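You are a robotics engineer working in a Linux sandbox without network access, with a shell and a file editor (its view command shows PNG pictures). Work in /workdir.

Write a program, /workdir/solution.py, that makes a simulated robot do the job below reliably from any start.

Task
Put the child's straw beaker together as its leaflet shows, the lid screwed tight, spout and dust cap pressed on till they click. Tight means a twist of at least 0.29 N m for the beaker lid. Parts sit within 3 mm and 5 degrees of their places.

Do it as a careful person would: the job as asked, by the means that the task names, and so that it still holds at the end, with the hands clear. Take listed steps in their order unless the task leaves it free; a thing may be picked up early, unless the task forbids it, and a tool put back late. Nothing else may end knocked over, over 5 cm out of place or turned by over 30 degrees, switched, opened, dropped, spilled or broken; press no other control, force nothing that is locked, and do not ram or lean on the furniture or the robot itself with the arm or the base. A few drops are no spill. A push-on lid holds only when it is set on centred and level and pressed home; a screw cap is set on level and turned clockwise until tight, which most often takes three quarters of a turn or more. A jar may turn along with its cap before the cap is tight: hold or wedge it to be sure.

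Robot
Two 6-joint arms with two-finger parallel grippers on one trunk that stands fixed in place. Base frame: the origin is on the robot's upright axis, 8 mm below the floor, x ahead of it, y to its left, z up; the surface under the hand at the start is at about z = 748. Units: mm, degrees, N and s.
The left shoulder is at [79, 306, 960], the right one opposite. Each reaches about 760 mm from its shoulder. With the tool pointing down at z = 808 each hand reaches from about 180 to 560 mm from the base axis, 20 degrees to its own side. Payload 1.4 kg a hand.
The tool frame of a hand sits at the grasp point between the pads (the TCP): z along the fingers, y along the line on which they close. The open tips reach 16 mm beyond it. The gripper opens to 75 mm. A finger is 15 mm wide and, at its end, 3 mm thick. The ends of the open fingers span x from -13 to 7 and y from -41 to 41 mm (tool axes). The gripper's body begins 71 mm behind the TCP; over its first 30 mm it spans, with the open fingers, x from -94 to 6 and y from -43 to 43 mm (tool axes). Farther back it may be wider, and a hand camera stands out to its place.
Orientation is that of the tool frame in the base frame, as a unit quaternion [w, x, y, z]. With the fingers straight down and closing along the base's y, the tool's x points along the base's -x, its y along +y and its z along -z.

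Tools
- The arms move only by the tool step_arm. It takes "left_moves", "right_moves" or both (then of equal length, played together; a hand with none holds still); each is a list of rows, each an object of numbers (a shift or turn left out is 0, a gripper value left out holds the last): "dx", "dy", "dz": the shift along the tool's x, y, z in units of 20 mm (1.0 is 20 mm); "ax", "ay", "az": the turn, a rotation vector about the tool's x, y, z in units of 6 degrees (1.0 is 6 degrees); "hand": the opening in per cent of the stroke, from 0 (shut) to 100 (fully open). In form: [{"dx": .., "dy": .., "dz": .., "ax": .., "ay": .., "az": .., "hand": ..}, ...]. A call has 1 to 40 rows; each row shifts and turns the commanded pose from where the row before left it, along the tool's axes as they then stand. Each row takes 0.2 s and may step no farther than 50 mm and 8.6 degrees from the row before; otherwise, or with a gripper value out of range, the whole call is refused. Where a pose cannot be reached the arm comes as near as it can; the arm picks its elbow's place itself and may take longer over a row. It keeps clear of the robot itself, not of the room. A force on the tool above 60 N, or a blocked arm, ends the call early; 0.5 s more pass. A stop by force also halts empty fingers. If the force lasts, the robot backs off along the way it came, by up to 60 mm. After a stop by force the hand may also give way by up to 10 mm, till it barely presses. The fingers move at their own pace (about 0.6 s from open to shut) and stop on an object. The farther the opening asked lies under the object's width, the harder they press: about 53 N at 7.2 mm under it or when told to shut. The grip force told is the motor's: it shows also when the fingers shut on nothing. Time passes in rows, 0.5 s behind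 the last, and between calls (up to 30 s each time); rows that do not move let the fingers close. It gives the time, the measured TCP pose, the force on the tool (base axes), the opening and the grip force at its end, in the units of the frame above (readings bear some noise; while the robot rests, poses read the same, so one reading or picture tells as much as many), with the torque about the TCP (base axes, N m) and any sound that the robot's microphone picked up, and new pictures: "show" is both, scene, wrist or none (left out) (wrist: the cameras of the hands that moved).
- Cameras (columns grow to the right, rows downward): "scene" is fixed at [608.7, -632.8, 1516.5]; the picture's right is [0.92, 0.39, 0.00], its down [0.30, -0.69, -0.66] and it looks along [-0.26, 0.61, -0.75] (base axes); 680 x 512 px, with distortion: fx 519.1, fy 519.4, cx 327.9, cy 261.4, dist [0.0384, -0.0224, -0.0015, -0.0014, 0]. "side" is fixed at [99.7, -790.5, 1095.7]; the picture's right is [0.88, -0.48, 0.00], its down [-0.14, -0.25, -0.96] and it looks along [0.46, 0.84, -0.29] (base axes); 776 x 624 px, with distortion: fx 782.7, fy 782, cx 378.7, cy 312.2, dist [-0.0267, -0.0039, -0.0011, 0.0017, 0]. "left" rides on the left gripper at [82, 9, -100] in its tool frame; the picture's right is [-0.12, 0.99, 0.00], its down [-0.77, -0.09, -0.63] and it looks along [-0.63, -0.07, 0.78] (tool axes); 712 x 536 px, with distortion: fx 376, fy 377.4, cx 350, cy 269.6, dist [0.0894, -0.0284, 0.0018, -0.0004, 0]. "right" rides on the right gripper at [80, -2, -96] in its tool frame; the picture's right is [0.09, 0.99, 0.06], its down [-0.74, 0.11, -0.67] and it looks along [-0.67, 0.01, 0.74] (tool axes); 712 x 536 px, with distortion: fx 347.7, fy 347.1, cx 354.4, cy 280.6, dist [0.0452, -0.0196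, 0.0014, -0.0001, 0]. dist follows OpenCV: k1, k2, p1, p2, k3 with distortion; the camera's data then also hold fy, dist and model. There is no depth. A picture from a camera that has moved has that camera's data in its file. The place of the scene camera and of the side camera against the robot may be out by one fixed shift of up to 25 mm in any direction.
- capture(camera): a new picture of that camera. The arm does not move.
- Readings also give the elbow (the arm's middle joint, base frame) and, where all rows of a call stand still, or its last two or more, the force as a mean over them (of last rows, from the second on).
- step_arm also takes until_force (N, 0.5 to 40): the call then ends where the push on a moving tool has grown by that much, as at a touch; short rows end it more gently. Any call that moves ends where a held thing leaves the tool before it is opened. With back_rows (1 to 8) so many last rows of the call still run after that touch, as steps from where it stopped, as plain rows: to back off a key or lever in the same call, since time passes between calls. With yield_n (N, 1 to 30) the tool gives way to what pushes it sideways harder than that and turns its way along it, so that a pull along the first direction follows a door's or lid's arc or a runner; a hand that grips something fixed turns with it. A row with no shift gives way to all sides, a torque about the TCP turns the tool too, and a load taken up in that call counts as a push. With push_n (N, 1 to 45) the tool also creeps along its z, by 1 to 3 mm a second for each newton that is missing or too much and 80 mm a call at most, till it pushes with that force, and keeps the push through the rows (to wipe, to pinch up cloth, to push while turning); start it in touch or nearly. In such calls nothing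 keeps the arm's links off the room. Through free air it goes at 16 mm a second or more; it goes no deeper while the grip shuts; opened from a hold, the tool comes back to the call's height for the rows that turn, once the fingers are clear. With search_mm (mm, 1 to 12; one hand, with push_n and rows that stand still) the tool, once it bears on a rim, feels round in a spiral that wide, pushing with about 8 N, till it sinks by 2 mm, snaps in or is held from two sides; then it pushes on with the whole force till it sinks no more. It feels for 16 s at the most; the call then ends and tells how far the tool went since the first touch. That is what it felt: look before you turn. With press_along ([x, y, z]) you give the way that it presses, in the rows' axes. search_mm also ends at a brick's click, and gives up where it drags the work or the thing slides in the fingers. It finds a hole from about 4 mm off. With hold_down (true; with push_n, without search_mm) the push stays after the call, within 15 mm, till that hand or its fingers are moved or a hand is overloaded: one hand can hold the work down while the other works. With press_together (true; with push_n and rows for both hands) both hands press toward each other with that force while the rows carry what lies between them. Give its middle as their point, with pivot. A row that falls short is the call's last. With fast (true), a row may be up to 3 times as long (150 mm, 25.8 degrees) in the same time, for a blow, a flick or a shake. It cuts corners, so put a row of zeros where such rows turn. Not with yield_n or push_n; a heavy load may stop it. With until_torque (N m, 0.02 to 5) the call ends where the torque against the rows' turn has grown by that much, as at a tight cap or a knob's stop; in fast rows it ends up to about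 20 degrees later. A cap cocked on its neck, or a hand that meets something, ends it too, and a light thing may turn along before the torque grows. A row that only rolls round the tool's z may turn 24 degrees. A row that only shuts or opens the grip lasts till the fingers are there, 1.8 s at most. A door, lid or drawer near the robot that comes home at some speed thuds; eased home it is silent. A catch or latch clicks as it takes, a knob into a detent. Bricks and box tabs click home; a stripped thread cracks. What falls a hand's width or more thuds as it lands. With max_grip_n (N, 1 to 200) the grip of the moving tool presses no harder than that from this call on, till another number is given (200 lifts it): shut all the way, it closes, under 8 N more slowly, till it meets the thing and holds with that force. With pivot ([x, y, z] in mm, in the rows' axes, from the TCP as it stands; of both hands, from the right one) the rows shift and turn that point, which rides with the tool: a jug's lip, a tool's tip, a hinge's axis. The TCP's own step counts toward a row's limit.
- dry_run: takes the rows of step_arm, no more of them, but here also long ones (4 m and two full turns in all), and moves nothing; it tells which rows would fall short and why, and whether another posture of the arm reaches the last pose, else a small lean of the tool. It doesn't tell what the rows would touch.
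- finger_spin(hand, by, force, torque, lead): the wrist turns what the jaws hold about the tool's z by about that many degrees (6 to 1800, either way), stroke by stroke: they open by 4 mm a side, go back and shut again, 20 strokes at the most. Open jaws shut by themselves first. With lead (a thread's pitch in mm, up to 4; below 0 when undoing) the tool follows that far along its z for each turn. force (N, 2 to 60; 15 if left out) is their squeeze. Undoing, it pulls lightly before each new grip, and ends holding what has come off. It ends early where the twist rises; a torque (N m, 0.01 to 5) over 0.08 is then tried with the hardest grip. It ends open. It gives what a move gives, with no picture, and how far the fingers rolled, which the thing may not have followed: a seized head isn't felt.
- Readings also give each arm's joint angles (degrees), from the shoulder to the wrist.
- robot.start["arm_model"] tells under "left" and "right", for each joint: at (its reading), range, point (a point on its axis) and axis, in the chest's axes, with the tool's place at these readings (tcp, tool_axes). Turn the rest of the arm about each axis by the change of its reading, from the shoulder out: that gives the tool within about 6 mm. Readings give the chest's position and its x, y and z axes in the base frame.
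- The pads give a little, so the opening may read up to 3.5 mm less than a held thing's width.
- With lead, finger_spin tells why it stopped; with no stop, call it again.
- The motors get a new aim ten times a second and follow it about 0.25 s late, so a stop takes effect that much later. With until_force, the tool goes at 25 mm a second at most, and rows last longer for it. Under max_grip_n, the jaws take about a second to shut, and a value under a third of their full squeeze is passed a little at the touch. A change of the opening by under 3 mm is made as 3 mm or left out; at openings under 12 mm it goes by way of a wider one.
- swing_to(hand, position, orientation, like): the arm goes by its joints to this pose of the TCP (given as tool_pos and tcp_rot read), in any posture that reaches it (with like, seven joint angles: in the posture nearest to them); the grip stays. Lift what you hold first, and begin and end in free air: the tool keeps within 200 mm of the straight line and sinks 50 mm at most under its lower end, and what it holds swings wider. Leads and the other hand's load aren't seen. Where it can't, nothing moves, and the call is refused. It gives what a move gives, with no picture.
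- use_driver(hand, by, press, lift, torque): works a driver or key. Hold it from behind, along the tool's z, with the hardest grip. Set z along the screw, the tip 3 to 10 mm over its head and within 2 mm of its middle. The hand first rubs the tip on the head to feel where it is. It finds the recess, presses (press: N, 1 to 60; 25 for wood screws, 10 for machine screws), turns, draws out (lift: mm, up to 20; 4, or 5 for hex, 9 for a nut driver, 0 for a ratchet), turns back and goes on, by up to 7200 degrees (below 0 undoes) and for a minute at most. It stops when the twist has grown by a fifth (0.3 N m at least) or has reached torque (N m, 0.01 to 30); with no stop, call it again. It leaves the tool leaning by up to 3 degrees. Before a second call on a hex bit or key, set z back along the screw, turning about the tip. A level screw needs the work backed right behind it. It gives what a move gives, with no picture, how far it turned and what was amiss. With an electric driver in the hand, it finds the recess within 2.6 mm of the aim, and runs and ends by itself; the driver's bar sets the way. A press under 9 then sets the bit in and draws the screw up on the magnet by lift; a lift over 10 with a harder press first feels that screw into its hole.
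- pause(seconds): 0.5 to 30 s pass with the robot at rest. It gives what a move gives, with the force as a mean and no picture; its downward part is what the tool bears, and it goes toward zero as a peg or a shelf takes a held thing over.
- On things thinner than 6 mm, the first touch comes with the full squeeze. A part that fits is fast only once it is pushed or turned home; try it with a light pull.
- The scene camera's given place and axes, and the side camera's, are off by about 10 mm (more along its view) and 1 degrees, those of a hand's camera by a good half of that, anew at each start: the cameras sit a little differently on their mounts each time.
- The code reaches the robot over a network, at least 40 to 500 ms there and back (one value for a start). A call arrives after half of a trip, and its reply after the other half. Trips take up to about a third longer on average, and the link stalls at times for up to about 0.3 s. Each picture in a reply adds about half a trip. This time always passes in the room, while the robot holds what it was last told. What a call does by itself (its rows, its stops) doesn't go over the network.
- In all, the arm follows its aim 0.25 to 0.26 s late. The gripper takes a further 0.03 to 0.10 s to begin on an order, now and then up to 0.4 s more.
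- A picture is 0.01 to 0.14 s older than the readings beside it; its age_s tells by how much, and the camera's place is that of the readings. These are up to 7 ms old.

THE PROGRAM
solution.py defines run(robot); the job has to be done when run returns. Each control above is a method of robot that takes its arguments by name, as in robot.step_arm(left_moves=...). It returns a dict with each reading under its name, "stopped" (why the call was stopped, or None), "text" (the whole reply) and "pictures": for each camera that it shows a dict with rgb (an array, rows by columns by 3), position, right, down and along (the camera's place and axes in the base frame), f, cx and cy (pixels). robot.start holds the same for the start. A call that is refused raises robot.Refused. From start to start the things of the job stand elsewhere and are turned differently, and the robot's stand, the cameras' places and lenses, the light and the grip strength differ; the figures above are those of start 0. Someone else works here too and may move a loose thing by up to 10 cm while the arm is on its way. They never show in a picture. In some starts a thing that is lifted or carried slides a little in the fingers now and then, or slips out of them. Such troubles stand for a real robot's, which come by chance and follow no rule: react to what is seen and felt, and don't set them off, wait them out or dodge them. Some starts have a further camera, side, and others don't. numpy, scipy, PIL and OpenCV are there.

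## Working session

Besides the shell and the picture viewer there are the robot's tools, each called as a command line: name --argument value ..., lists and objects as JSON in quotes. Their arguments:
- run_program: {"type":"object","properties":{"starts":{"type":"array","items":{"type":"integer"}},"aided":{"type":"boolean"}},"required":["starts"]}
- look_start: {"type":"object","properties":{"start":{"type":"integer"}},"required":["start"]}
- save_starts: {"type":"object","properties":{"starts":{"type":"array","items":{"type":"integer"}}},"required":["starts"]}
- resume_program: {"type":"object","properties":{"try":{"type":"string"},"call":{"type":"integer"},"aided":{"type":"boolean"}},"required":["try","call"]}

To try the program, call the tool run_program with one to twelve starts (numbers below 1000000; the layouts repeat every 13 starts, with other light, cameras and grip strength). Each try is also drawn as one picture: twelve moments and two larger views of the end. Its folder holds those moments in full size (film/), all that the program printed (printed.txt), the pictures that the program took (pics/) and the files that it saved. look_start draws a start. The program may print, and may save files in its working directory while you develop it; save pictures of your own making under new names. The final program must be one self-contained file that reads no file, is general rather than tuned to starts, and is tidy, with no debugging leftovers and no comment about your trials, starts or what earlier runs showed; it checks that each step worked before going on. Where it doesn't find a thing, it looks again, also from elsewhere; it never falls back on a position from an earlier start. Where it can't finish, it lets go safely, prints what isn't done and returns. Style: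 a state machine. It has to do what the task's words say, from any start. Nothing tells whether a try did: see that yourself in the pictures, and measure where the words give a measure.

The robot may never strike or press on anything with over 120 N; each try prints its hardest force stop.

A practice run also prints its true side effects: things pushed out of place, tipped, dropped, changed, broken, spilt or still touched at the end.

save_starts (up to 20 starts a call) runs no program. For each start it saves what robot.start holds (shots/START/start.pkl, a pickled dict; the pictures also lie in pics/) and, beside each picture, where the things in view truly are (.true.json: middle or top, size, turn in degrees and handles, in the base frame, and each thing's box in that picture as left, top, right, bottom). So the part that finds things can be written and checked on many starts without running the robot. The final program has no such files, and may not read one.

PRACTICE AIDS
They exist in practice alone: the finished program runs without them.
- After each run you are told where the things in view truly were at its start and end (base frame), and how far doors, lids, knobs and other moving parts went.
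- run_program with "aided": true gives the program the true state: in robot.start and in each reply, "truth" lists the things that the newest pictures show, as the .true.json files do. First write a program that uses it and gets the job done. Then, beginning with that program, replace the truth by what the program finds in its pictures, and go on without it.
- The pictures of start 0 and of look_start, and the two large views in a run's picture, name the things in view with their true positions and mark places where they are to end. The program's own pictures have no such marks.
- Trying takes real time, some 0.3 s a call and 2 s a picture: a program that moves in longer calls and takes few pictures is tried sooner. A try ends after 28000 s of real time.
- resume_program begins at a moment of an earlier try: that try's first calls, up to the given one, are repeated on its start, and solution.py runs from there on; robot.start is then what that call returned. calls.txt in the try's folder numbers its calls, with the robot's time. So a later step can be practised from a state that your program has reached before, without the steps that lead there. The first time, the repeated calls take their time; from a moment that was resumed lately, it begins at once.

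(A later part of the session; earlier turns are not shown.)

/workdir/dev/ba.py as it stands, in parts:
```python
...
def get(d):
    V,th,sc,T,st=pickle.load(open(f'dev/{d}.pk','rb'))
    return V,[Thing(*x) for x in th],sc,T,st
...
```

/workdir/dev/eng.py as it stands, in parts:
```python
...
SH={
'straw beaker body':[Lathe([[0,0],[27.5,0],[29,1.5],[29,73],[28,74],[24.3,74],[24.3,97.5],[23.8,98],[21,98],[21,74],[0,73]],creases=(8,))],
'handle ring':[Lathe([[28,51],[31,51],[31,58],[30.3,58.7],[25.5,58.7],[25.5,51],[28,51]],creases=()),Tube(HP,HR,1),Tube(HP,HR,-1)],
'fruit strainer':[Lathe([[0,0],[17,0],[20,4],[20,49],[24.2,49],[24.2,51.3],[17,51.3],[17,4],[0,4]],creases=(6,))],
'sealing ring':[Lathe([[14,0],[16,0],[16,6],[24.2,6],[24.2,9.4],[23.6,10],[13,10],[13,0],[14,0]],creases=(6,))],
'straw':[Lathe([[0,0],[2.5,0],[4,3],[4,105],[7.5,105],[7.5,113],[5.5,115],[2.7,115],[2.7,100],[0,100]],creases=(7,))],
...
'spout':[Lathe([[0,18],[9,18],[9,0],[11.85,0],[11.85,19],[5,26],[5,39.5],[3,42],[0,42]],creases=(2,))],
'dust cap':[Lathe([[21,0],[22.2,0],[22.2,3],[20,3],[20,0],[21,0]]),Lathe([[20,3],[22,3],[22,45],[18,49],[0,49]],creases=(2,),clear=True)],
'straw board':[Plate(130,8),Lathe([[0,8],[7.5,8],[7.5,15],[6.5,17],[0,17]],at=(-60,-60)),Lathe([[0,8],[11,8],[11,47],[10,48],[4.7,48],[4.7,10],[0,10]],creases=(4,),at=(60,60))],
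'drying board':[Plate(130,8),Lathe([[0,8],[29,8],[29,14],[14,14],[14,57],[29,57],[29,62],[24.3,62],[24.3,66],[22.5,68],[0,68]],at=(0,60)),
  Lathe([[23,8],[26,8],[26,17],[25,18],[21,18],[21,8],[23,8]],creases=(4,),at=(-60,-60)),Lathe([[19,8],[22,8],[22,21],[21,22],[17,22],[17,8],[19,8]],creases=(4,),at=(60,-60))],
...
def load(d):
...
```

View /workdir/v/a.jpg

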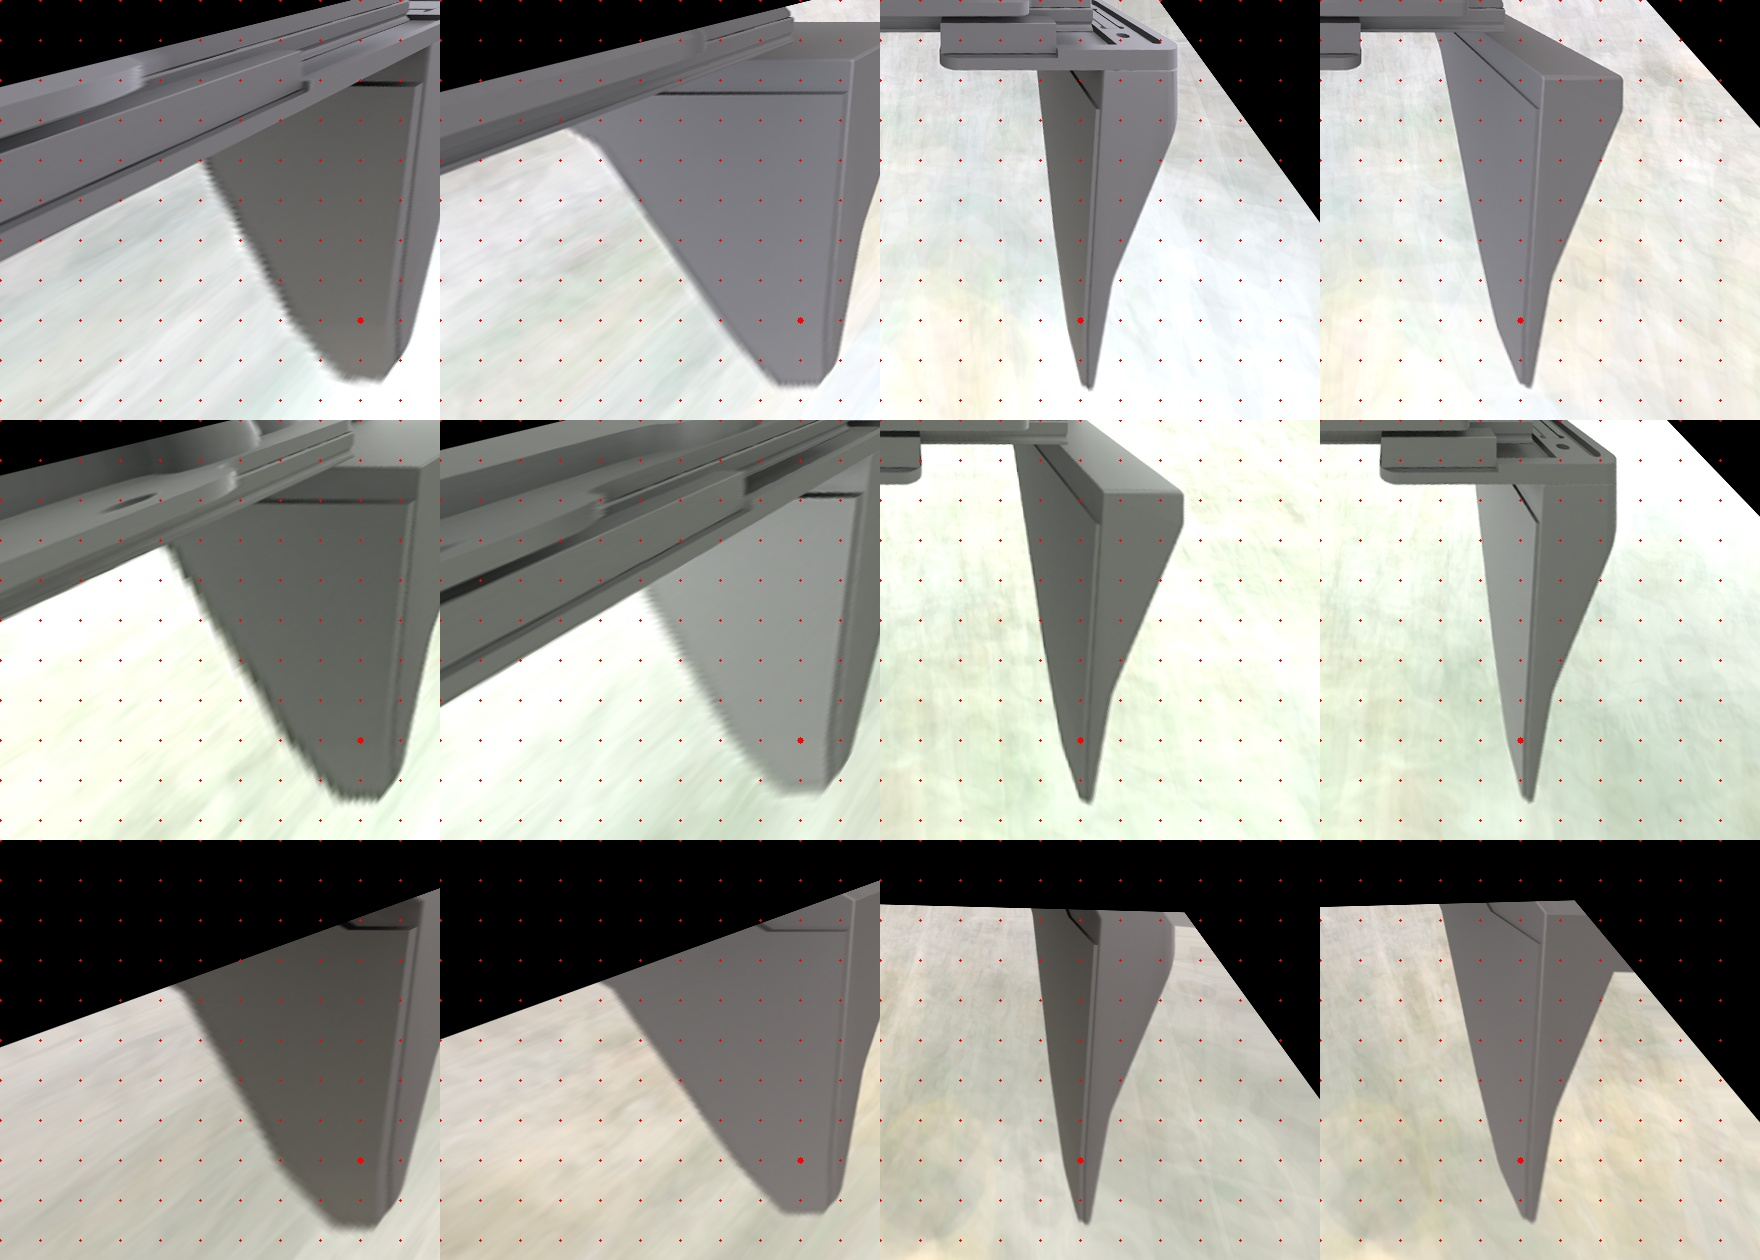

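View /workdir/v/b.jpg

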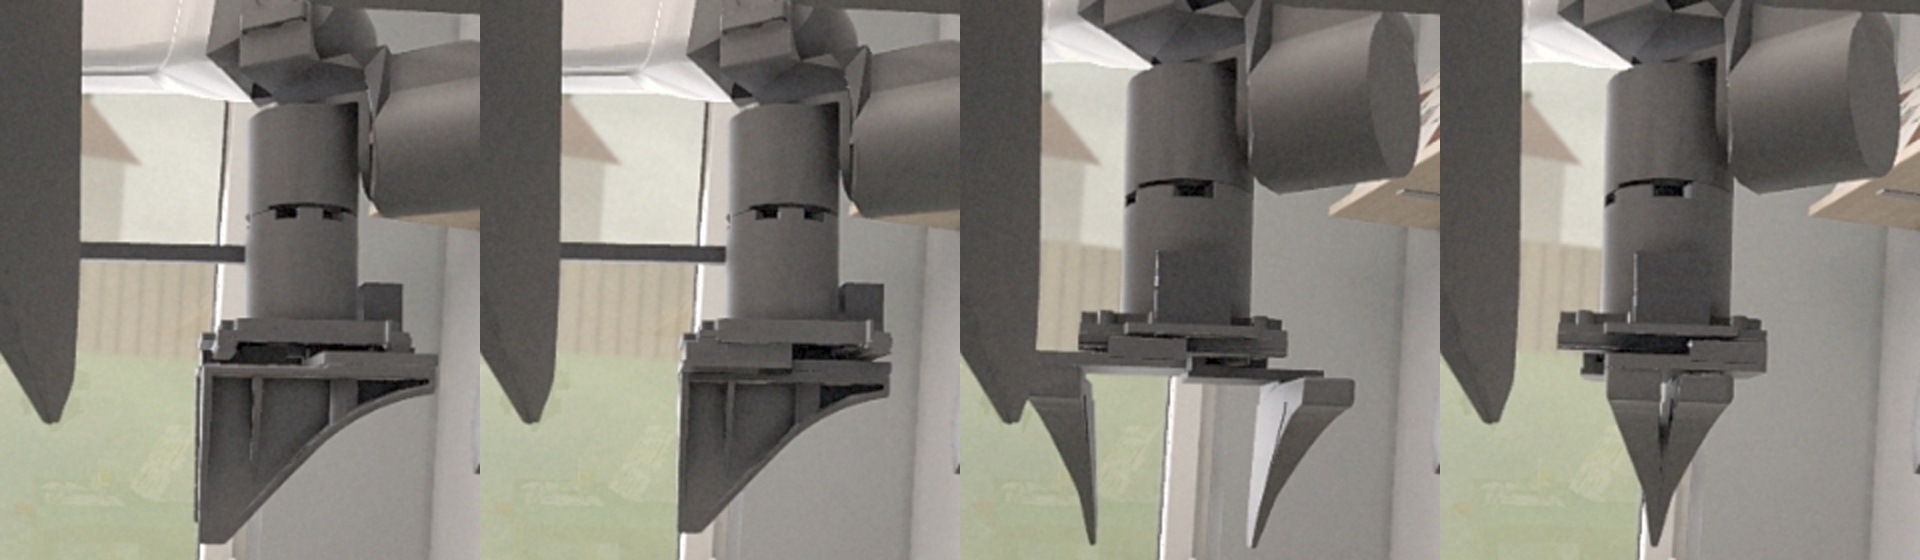

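```bash
cd /workdir; mkdir -p src; cat > src/a_geometry.py <<'E'
"""Puts a child's straw beaker together with two soft arms.

The hand cameras measure everything by fitting models of the parts to the edges in their
pictures. A state machine (Job, at the end) takes the parts in the leaflet's order: it finds
one, picks it up, turns it over if need be, sets it on, makes it fast and checks the result.

Lengths are in mm and angles in radians. A pose is a 4 x 4 matrix.
"""
import enum
import itertools
from dataclasses import dataclass

import cv2
import numpy as np
from scipy import ndimage
from scipy.spatial import cKDTree
from scipy.spatial.transform import Rotation

# ------------------------------------------------------------------------------------------------
# Geometry
# ------------------------------------------------------------------------------------------------

DEG = np.pi / 180
X, Y, Z = np.eye(3)
DOWN = np.diag([-1.0, 1.0, -1.0, 1.0])
norm = np.linalg.norm
inv = np.linalg.inv


def unit(v):
    return v / (norm(v, axis=-1, keepdims=True) + 1e-12)


def dot(a, b):
    return (a * b).sum(-1)


def shift(v):
    """The pose, or the poses, that only shift by v."""
    v = np.asarray(v, float)
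    pose = np.tile(np.eye(4), v.shape[:-1] + (1, 1))
    pose[..., :3, 3] = v
    return pose


def turn(axis, angle=1.0):
    """The pose, or the poses, that turn by the rotation vector axis * angle."""
    vector = np.asarray(angle, float)[..., None] * axis
    pose = shift(np.zeros_like(vector))
    matrices = Rotation.from_rotvec(vector.reshape(-1, 3)).as_matrix()
    pose[..., :3, :3] = matrices.reshape(vector.shape + (3,))
    return pose


def about(point, rotation):
    """The same rotation, with its axis through the point."""
    return shift(point) @ rotation @ shift(-np.asarray(point))


def place(pose, points):
    """Points given in a pose's frame, in the outer frame."""
    return points @ np.swapaxes(pose[..., :3, :3], -1, -2) + pose[..., None, :3, 3]


def nudged(pose, step):
    """The pose shifted by step[:3] and turned about its origin by step[3:], in outer axes."""
    return shift(step[:3]) @ about(pose[:3, 3], turn(step[3:])) @ pose


def offset(pose, origin):
    """The step that nudges origin onto pose."""
    rotation = Rotation.from_matrix(pose[:3, :3] @ origin[:3, :3].T)
    return np.r_[pose[:3, 3] - origin[:3, 3], rotation.as_rotvec()]


def tilt(pose):
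    """How far a pose's z axis leans from straight up."""
    return np.arccos(np.clip(pose[..., 2, 2], -1, 1))


def swing(source, target):
    """The least rotation that takes one direction onto another."""
    axis = np.cross(source, target)
    angle = np.arctan2(norm(axis), source @ target)
    return turn(unit(axis if norm(axis) > 1e-9 else np.cross(source, X + Y)), angle)


def straight(start, end, step=10.0, angle=5 * DEG):
    """Evenly spaced poses on the straight way from start to end, without the start."""
    change = offset(end, start)
    count = int(max(norm(change[:3]) / step, norm(change[3:]) / angle)) + 1
    return np.array([nudged(start, change * (i + 1) / count) for i in range(count)])


def beads(line, spacing):
    """Evenly spread points on a polyline, and the number of the segment that each lies on."""
    line = np.asarray(line, float)
    steps = np.diff(line, axis=0)
    counts = (norm(steps, axis=1) / spacing).astype(int) + 1
    segment = np.repeat(np.arange(len(steps)), counts)
    share = np.concatenate([(np.arange(n) + 0.5) / n for n in counts])
    return line[segment] + steps[segment] * share[:, None], segment


def circle(count):
    """Evenly spread level unit vectors."""
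    angles = np.arange(count) * 2 * np.pi / count
    return np.c_[np.cos(angles), np.sin(angles), np.zeros(count)]


def grid(*axes):
    """All combinations of the axes' values, one a row."""
    return np.stack(np.meshgrid(*axes, indexing="ij"), -1).reshape(-1, len(axes)).astype(float)


class Problem:
    """A linear least-squares problem over blocks of unknowns, each block known by a key."""

    def __init__(self):
        self.columns = {}
        self.terms = []
        self.size = 0
        self.inverse = None

    def add(self, error, slopes, spread):
        """Asks that the sum of slopes[key] @ step[key] be error.

        spread is the rows' covariance matrix, or their standard deviations.
        """
        for key, slope in slopes.items():
            if key not in self.columns:
                self.columns[key] = self.size + np.arange(slope.shape[1])
                self.size += slope.shape[1]
        rows = np.hstack(list(slopes.values()))
        weighted = rows.T @ inv(spread) if np.ndim(spread) == 2 else rows.T / np.square(spread)
        columns = np.concatenate([self.columns[key] for key in slopes])
        self.terms.append((columns, weighted @ rows, weighted @ error))

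    def solve(self):
        matrix, vector = 1e-6 * np.eye(self.size), np.zeros(self.size)
        for columns, block, part in self.terms:
            matrix[np.ix_(columns, columns)] += block
            vector[columns] += part
        self.inverse = inv(matrix)
        step = self.inverse @ vector
        return {key: step[columns] for key, columns in self.columns.items()}

    def covariance(self, key):
        block = self.inverse[np.ix_(self.columns[key], self.columns[key])]
        return (block + block.T) / 2


# ------------------------------------------------------------------------------------------------
# Kinematics
# ------------------------------------------------------------------------------------------------

SIDES = {"left": 1, "right": -1}
SHOULDER_OFFSET, UPPER_ARM, FOREARM, WRIST = 20.0, 264.0, (245.0, 60.0), 74.0
TCP = np.array([44.0, 0.0, 166.3])
JOINT_AXES = (Z, Y, Y, Y, X, -Z)
JOINT_STEPS = ((0, 0, 0), (SHOULDER_OFFSET, 0, 0), (0, 0, UPPER_ARM), (FOREARM[0], 0, FOREARM[1]),
               (0, 0, -WRIST), (0, 0, 0))
JOINT_ZERO = DEG * np.array([0, 0, 90, 90, 0, 0])
JOINT_LOW = DEG * np.array([-110, -25, 19, -83, -82, -113])
JOINT_HIGH = DEG * np.array([110, 112, 165, 84.5, 82, 113])


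def chain(joints):
    """The frames of the six joints and of the tool, from the arm's base."""
    joints = np.asarray(joints)
    frame, frames = np.eye(4), []
    for i, (step, axis) in enumerate(zip(JOINT_STEPS, JOINT_AXES)):
        frame = frame @ shift(step) @ turn(axis, joints[..., i] - JOINT_ZERO[i])
        frames.append(frame)
    return np.stack(frames + [frame @ DOWN @ shift(TCP)], -3)


def solve_joints(tool):
    """The joint angles, elbow up, for tool poses given from the arm's base.

    A pose too far away gives a stretched elbow, which lies outside the joints' range.
    """
    rotation = tool[..., :3, :3]
    wrist = tool[..., :3, 3] - rotation @ TCP
    yaw = np.arctan2(wrist[..., 1], wrist[..., 0])
    local = turn(Z, -yaw)[..., :3, :3] @ rotation
    sway = np.arcsin(np.clip(local[..., 1, 2], -1, 1))
    pitch = np.arctan2(-local[..., 0, 2], -local[..., 2, 2])
    roll = np.arctan2(local[..., 1, 0], local[..., 1, 1])
    out = np.hypot(wrist[..., 0], wrist[..., 1]) - SHOULDER_OFFSET + WRIST * np.sin(pitch)
    up = wrist[..., 2] + WRIST * np.cos(pitch)
    fore = np.hypot(*FOREARM)
    cosine = (out ** 2 + up ** 2 - UPPER_ARM ** 2 - fore ** 2) / (2 * UPPER_ARM * fore)
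    bend = np.arccos(np.clip(cosine, -1, 1))
    lift = np.arctan2(out, up) - np.arctan2(fore * np.sin(bend), UPPER_ARM + fore * np.cos(bend))
    elbow = bend + np.arctan2(FOREARM[1], FOREARM[0])
    return np.stack([yaw, lift, elbow, pitch + np.pi - lift - elbow, sway, roll], -1)


def hinge_slopes(axes, pivots, point):
    """How a frame at the point shifts and turns for a turn about each axis: 6 rows."""
    return np.vstack([np.cross(axes, point - pivots).T, np.transpose(axes)])


def joint_slopes(frames, point):
    axes = np.einsum("ijk,ik->ij", frames[:6, :3, :3], JOINT_AXES)
    return hinge_slopes(axes, frames[:6, :3, 3], point)


class Calibration:
    """How one arm and its camera differ from their readings, as learnt from pictures.

    The values are, in turn: the shift and turn of the arm's base (6) and of the camera on its
    bracket (6), and for each joint its zero error, sag, play and two terms of gear ripple.
    """

    MEAN = np.r_[np.zeros(18), DEG * np.array([0, .05, .03, .4, .4, 0, -.14, 0, 0, 0, -.04, -.03]),
                 np.zeros(12)]
    SPREAD = np.r_[9, 4, 4, DEG * np.array([.3, 1, .1]), 7, 5, 9, np.full(3, .6 * DEG),
                   DEG * np.array([.6, .6, .6, 3, 3, 3.5, 1e-3, .03, .03, .25, .3, 1e-3]),
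                   np.full(6, .03 * DEG), np.full(12, .12 * DEG)]
    SCATTER = DEG * np.array([.08, .05, .05, .1, .08, .05])
    LINK_WEIGHTS = np.array([0, 0, 12, 5, 7, 3, 3.5])

    def __init__(self, side, bracket):
        self.root = shift([60.0, 300.0 * side, 960.0])
        self.bracket = bracket
        self.values = self.MEAN.copy()
        self.covariance = np.diag(self.SPREAD ** 2)

    @property
    def base(self):
        return nudged(self.root, self.values[:6])

    @property
    def mount(self):
        """The camera's pose in the tool's frame."""
        return nudged(self.bracket, self.values[6:12])

    def causes(self, joints, sense):
        """What each kind of joint error is proportional to; sense is the way each last moved."""
        frames = chain(joints)
        places = frames[..., :3, 3]
        loads = []
        for i, axis in enumerate(JOINT_AXES):
            lever = self.LINK_WEIGHTS[i:] @ (places[..., i:, :] - places[..., i:i + 1, :]) / 1000
            loads.append(dot(np.cross(lever, -Z), frames[..., i, :3, :3] @ axis))
        ones = np.ones_like(joints)
        return np.stack([ones, np.stack(loads, -1), sense * ones, np.sin(2 * joints),
                         np.cos(2 * joints)], -2)

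    def error(self, joints, sense=0.0):
        return (self.causes(joints, sense) * self.values[12:].reshape(5, 6)).sum(-2)

    def frames(self, joints, sense=0.0):
        """Where the joints and the tool truly are at these readings."""
        return self.base @ chain(joints + self.error(joints, sense))

    def tool(self, joints, sense=0.0):
        return self.frames(joints, sense)[..., 6, :, :]

    def joints(self, tool, sense=0.0):
        """The readings at which the tool truly has these poses."""
        true = solve_joints(inv(self.base) @ tool)
        return true - self.error(true - self.values[12:18], sense)

    def camera(self, joints, sense):
        """The camera's expected pose, its slopes by the values, and its scatter."""
        frames = self.frames(joints, sense)
        pose = frames[6] @ self.mount
        by_joint = joint_slopes(frames, pose[:3, 3])
        slopes = [np.eye(6, 3), hinge_slopes(np.eye(3), frames[0, :3, 3], pose[:3, 3]),
                  np.kron(np.eye(2), frames[6, :3, :3])]
        slopes += [by_joint * cause for cause in self.causes(joints, sense)]
        floor = np.diag(np.repeat([0.2, 0.03 * DEG], 3) ** 2)
        return pose, np.hstack(slopes), (by_joint * self.SCATTER ** 2) @ by_joint.T + floor


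E
cat > src/b_shapes.py <<'E'
# ------------------------------------------------------------------------------------------------
# Shapes. edges(eye) gives points on a shape's edges, the edges' directions and the way out of the
# material; meets(points, rays) tells which lines of sight meet it before and behind the points.
# ------------------------------------------------------------------------------------------------


class Lathe:
    """A solid of revolution. Its profile of (radius, height) runs with the material on its left."""

    def __init__(self, profile, creases=(), at=(0, 0), clear=False):
        self.profile = np.array(profile, float)
        self.at = np.r_[at, 0.0]
        self.clear = clear
        self.steps = np.diff(self.profile, axis=0)
        self.normals = unit(self.steps[:, ::-1] * [1, -1])
        counts = (12 + 1.6 * self.profile[1:-1, 0]).astype(int)
        self.corner = np.repeat(np.arange(1, len(self.steps)), counts)
        self.spokes = np.vstack([circle(n) for n in counts])
        self.convex = (dot(self.normals[:-1], self.steps[1:]) < 0)[self.corner - 1]
        self.crease = np.isin(self.corner, creases)
        walls, segment = beads(self.profile, 3.0)
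        outward = self.steps[segment, 1] > 2.5
        self.walls, self.wall = np.tile(walls[outward], (2, 1)), np.tile(segment[outward], 2)

    @staticmethod
    def spun(spokes, section):
        return spokes * section[..., :1] + Z * section[..., 1:]

    def edges(self, eye):
        eye = eye - self.at
        rims = self.spun(self.spokes, self.profile[self.corner])
        before = self.spun(self.spokes, self.normals[self.corner - 1])
        after = self.spun(self.spokes, self.normals[self.corner])
        facing = (dot(eye - rims, before) > 0).astype(int) + (dot(eye - rims, after) > 0)
        shown = (self.convex & (facing == 1)) | (self.crease & ((facing == 2) | self.clear))
        normal = self.normals[self.wall]
        cosine = dot(normal, self.walls - [0, eye[2]]) / (normal[:, 0] * norm(eye[:2]) + 1e-9)
        side = np.repeat([1, -1], len(cosine) // 2)
        angle = np.arctan2(eye[1], eye[0]) + side * np.arccos(np.clip(cosine, -1, 1))
        spokes = np.c_[np.cos(angle), np.sin(angle), 0 * angle]
        keep = np.r_[shown, np.abs(cosine) < 0.98]
        points = np.r_[rims, self.spun(spokes, self.walls)] + self.at
        along = np.r_[np.cross(Z, self.spokes), self.spun(spokes, self.steps[self.wall])]
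        out = np.r_[unit(before + after), self.spun(spokes, normal)]
        return points[keep], along[keep], out[keep]

    def meets(self, points, rays):
        points = points - self.at
        radius, height = self.profile[:-1].T
        rise = np.where(self.steps[:, 1] == 0, 1e-2, self.steps[:, 1])
        slope = self.steps[:, 0] / rise
        start, growth = radius + slope * (points[:, 2:] - height), slope * rays[:, 2:]
        a = dot(rays[:, :2], rays[:, :2])[:, None] - growth ** 2
        b = dot(points[:, :2], rays[:, :2])[:, None] - start * growth
        c = dot(points[:, :2], points[:, :2])[:, None] - start ** 2
        root = np.sqrt(np.maximum(b * b - a * c, 0))
        way = np.stack([root - b, -root - b]) / (a + 1e-12)
        share = (points[:, 2:] + way * rays[:, 2:] - height) / rise
        hit = (root > 0) & (share >= 0) & (share <= 1)
        return (hit & (way > 0)).any((0, 2)) & (not self.clear), (hit & (way < 0)).any((0, 2))

    def surface(self):
        section = np.r_[self.profile[1:-1], beads(self.profile, 4.0)[0]]
        return np.vstack([self.spun(circle(int(4 + 1.8 * s[0])), s) for s in section]) + self.at


class Tube:
    """A round bar bent along a polyline."""

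    def __init__(self, line, radius):
        self.centres, segment = beads(line, 3.0)
        self.along = unit(np.diff(line, axis=0))[segment]
        self.radius = radius

    def edges(self, eye):
        across = np.cross(self.along, unit(eye - self.centres))
        keep = np.tile(norm(across, axis=1) > 0.4, 2)
        out = unit(np.r_[across, -across])
        points = np.tile(self.centres, (2, 1)) + self.radius * out
        return points[keep], np.tile(self.along, (2, 1))[keep], out[keep]

    def meets(self, points, rays):
        to_centre = self.centres - points[:, None]
        way = dot(to_centre, rays[:, None])
        hit = dot(to_centre, to_centre) - way ** 2 < self.radius ** 2
        return (hit & (way > 0)).any(1), (hit & (way < 0)).any(1)

    def surface(self):
        sideways = np.cross(self.along, Y)
        return np.vstack([self.centres + self.radius * (c * sideways + s * Y)
                          for c, s, _ in circle(6)])


class Sheet:
    """A flat rectangle, given by its middle and its two half sides."""

    def __init__(self, middle, first, second):
        self.middle, self.halves = np.array(middle, float), np.array([first, second], float)
        corners = np.array([(1, 1), (-1, 1), (-1, -1), (1, -1), (1, 1)]) @ self.halves + middle
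        self.points, segment = beads(corners, 6.0)
        self.along = np.diff(corners, axis=0)[segment]
        self.normal = unit(np.cross(first, second))

    def edges(self, eye):
        return self.points, self.along, unit(np.cross(self.along, self.normal))

    def meets(self, points, rays):
        way = (self.middle - points) @ self.normal / (rays @ self.normal + 1e-12)
        spot = (points + way[:, None] * rays - self.middle) @ np.linalg.pinv(self.halves)
        return (np.abs(spot) < 1).all(1) & (way > 4), np.zeros(len(points), bool)

    def surface(self):
        ticks = [np.linspace(-1, 1, int(length / 4)) for length in norm(self.halves, axis=1)]
        return grid(*ticks) @ self.halves + self.middle


class Fingers:
    """The outline that the fingers show to the hand's own camera, in the tool's frame."""

    OUTLINE = np.array([(-48, 3.0, -30), (-3, 0.0, 16), (-3, 2.3, 16), (6, 3.0, 16), (6, 8.5, -11),
                        (6, 22, -44)])

    def __init__(self, opening):
        points, segment = beads(self.OUTLINE, 1.5)
        along = np.diff(self.OUTLINE, axis=0)[segment]
        out = np.array([-Y, Z, Y + Z, Y, Y])[segment]
        self.outline = [np.r_[v, v * [1, -1, 1]] for v in (points + Y * opening / 2, along, out)]

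    def edges(self, eye):
        return self.outline

    @staticmethod
    def meets(points, rays):
        return np.zeros((2, len(points)), bool)


@dataclass(eq=False)
class Model:
    """A kind of thing at its nominal size, with its foot at the origin and its axis along z."""

    name: str
    colour: str
    shapes: list
    seat: float = 0.0   # height of its foot over the beaker's, once it is fitted
    entry: float = 0.0  # the same where it first meets the parts below it
    grips: tuple = ()   # (height, diameter) where fingers can close on it
    rests: tuple = ()   # degrees of tilt at which it can lie


HANDLE = np.array([(31, 0, 54.1), (47.5, 0, 52.6), (54.7, 0, 42), (54.7, 0, 16.2), (47, 0, 2.5)])

BODY = Model("beaker body", "yellow", [
    Lathe([(0, 0), (25.8, 0), (29, 2.7), (29, 74.5), (28.5, 75.3), (24.6, 75.3), (24.6, 97.7),
           (23.9, 98.4), (21.3, 98.4), (21.3, 3), (0, 3)], creases=[8])],
    grips=((88, 49), (62, 58)), rests=(0, 90))
RING = Model("handle ring", "green", [
    Lathe([(28, 50.4), (30.8, 50.4), (30.8, 57.7), (25.4, 57.7), (25.4, 50.4), (28, 50.4)]),
    Tube(HANDLE, 4.3), Tube(HANDLE * [-1, 1, 1], 4.3)],
    seat=24.9, entry=48.0, grips=((54, 61.6),), rests=(0, 60, 180))
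STRAINER = Model("fruit strainer", "white", [
    Lathe([(12, 0), (17.6, 0), (20.4, 3.9), (20.4, 49.8), (24.1, 49.8), (24.1, 51.5), (17.6, 51.5),
           (17.6, 3), (7, 3), (7, 0), (12, 0)], creases=[6])],
    seat=48.8, entry=98.4, grips=((50.5, 48.2),), rests=(0, 86, 180))
SEAL = Model("sealing ring", "blue", [
    Lathe([(14, 0), (15.5, 0), (17, 2), (17, 6.3), (24.2, 6.3), (24.2, 9.3), (23.4, 9.9),
           (13.3, 9.9), (13.3, 0), (14, 0)], creases=[7])],
    seat=94.0, entry=100.3, grips=((8, 48.4),), rests=(0, 180))
LID = Model("lid", "green", [
    Lathe([(15, 21), (25.3, 21), (25.3, 0), (29.2, 0), (29.8, 22.7), (29, 23.8), (18.2, 23.8),
           (18.2, 29.8), (14.7, 29.8), (14.7, 23.8), (8.1, 23.8), (8.1, 31.1), (4.4, 31.1),
           (4.4, 21), (15, 21)], creases=[8, 12])],
    seat=83.0, entry=103.9, grips=((13, 59.6),), rests=(0, 90, 180))
STRAW = Model("straw", "white", [
    Lathe([(0, 0), (2.2, 0), (4, 3.6), (4, 104.3), (7.5, 104.3), (7.5, 113.4), (5.9, 115.4),
           (2.7, 115.4), (2.7, 110), (0, 110)], creases=[7])],
    seat=9.8, entry=114.1, grips=((110, 15),), rests=(0, 88))
SPOUT = Model("spout", "red", [
    Lathe([(0, 19), (8.4, 19), (8.4, 0), (11.9, 0), (11.9, 19.5), (5.2, 26.6), (5.2, 38.8),
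           (3.4, 41.7), (0, 41.7)], creases=[2])],
    seat=106.8, entry=125.2, grips=((13, 23.8),), rests=(0, 90, 109))
CAP = Model("dust cap", "pale blue", [
    Lathe([(21, 0), (22, 0), (22, 4.3), (19.5, 4.3), (19.5, 0), (21, 0)]),
    Lathe([(22, 4.3), (22, 45), (18.6, 49.2), (0, 49.2)], creases=[1], clear=True)],
    seat=106.8, entry=148.5, grips=((33, 44),), rests=(0, 90, 180))
LEAFLET_ORDER = (BODY, RING, STRAINER, SEAL, LID, STRAW, SPOUT, CAP)

BOARD_HALF, BOARD_TOP = 129.9, 8.0
BOARD_FACE = Sheet(Z * BOARD_TOP, X * BOARD_HALF, Y * BOARD_HALF)
PLAIN_BOARD = Model("board", "light", [BOARD_FACE])
STRAW_BOARD = Model("straw board", "any", [
    BOARD_FACE,
    Lathe([(0, 8), (7.3, 8), (7.3, 14.9), (6, 16.4), (0, 16.4)], at=(-60, -60)),
    Lathe([(0, 8), (10.8, 8), (10.8, 48.3), (4.4, 48.3), (4.4, 10), (0, 10)], [3], (60, 60))])
DRYING_BOARD = Model("drying board", "any", [
    BOARD_FACE,
    Lathe([(0, 8), (28.4, 8), (28.4, 15), (14, 15), (14, 58.9), (28.4, 58.9), (28.4, 61.8),
           (23.4, 61.8), (23.4, 66.6), (22.2, 68.5), (0, 68.5)], at=(0, 60)),
    Lathe([(23, 8), (25.6, 8), (25.6, 18.3), (21.4, 18.3), (21.4, 8), (23, 8)], [3], (-60, -60)),
    Lathe([(19, 8), (21.4, 8), (21.4, 22), (18, 22), (18, 8), (19, 8)], [3], (60, -60))])
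LEAFLET = Model("leaflet", "light", [Sheet((0, -34, 133), (210, 0, 0), (0, 62, 132))])


class Thing:
    """A model at a size and a pose. The pose is None while it isn't known."""

    def __init__(self, model, scale=1.0, pose=None):
        self.model, self.scale, self.pose = model, scale, pose
        surfaces = [shape.surface() for shape in model.shapes if hasattr(shape, "surface")]
        self.nominal = np.vstack(surfaces or [np.zeros(3)])

    @property
    def cloud(self):
        """Points all over its surface, in its own frame."""
        return self.nominal * self.scale

    @property
    def height(self):
        return self.nominal[:, 2].max() * self.scale

    @property
    def radius(self):
        """The radius of a ball round its middle that holds it."""
        return norm(self.cloud - Z * self.height / 2, axis=1).max()

    @property
    def middle(self):
        return self.pose[:3, 3] + self.pose[:3, 2] * self.height / 2

    def local(self, points):
        return (points - self.pose[:3, 3]) @ self.pose[:3, :3] / self.scale

    def hides(self, eye, points):
        points = self.local(points)
        rays = unit(self.local(eye) - points)
        return np.any([shape.meets(points, rays)[0] for shape in self.model.shapes], 0)

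    def edges(self, eye):
        """Its visible edge points, their normals across the sight, and which are its outline."""
        eye = self.local(eye)
        points, along, out = map(np.vstack, zip(*[s.edges(eye) for s in self.model.shapes]))
        rays = unit(eye - points)
        hidden, backed = np.any([s.meets(points + 0.3 * out, rays) for s in self.model.shapes], 0)
        normals = unit(np.cross(along, rays))
        normals *= np.where(dot(normals, out) < 0, -1, 1)[:, None]
        return (place(self.pose, points[~hidden] * self.scale),
                normals[~hidden] @ self.pose[:3, :3].T, ~backed[~hidden])


E
cat > dev/col.py <<'E'
import sys,os,json,pickle,cv2,numpy as np
np.set_printoptions(precision=2,suppress=True,linewidth=200)
S={}
for s in sorted(os.listdir('shots')):
    for c in('scene','side','left','right'):
        f=f'shots/{s}/pics/000_{c}'
        if not os.path.exists(f+'.true.json'): continue
        im=cv2.GaussianBlur(cv2.imread(f+'.png')[...,::-1].astype(np.float32),(0,0),.8);T=json.load(open(f+'.true.json'))['things']
        def px(t,k=0):
            l,tp,r,b=t['box'];w,h=r-l,b-tp;return im[max(0,int(tp+k*h)):max(0,int(b-k*h)),max(0,int(l+k*w)):max(0,int(r-k*w))].reshape(-1,3)
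        B=[px(t) for t in T if 'board' in t['name']]
        if not B: continue
        B=np.vstack(B);y=B.sum(1);wh=np.median(B[y>np.percentile(y,75)],0)
        S.setdefault('white',[]).append(np.r_[np.log(wh[[0,2]]/wh[1]),wh.mean()/255,0,0])
        for t in T:
            p=px(t,0 if 'board' in t['name'] else .1)/wh+.04
            if len(p)<50: continue
            u=np.log(p[:,0]/p[:,1]);v=np.log(p[:,2]/p[:,1]);n=t['name']
            k={'straw beaker body':-v,'handle ring':-u-v,'beaker lid':-u-v,'spout':u,'sealing ring':v-u,'dust cap':v-u}.get(n)
            if 'board' in n: k=-u-v;n='table'
            if k is None: continue
            lo,hi={'handle ring':(90,98),'dust cap':(30,70),'table':(75,90)}.get(n,(65,90));m=(k>=np.percentile(k,lo))&(k<=np.percentile(k,hi))
            a,b=np.median(u[m]),np.median(v[m]);S.setdefault(n,[]).append([a,b,np.median(p[m].mean(1)),np.degrees(np.arctan2(b,a))%360 if n!='spout' else np.degrees(np.arctan2(b,a)),np.hypot(a,b)])
for n,L in S.items(): print(n,len(L),*np.percentile(L,[3,15,50,85,97],axis=0).T)
E
python3 dev/col.py
```

```text
Traceback (most recent call last):
  File "/workdir/dev/col.py", line 11, in <module>
    B=[px(t) for t in T if 'board' in t['name']]
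       ~~^^^
  File "/workdir/dev/col.py", line 10, in px
    l,tp,r,b=t['box'];w,h=r-l,b-tp;return im[max(0,int(tp+k*h)):max(0,int(b-k*h)),max(0,int(l+k*w)):max(0,int(r-k*w))].reshape(-1,3)
             ~^^^^^^^
KeyError: 'box'
```

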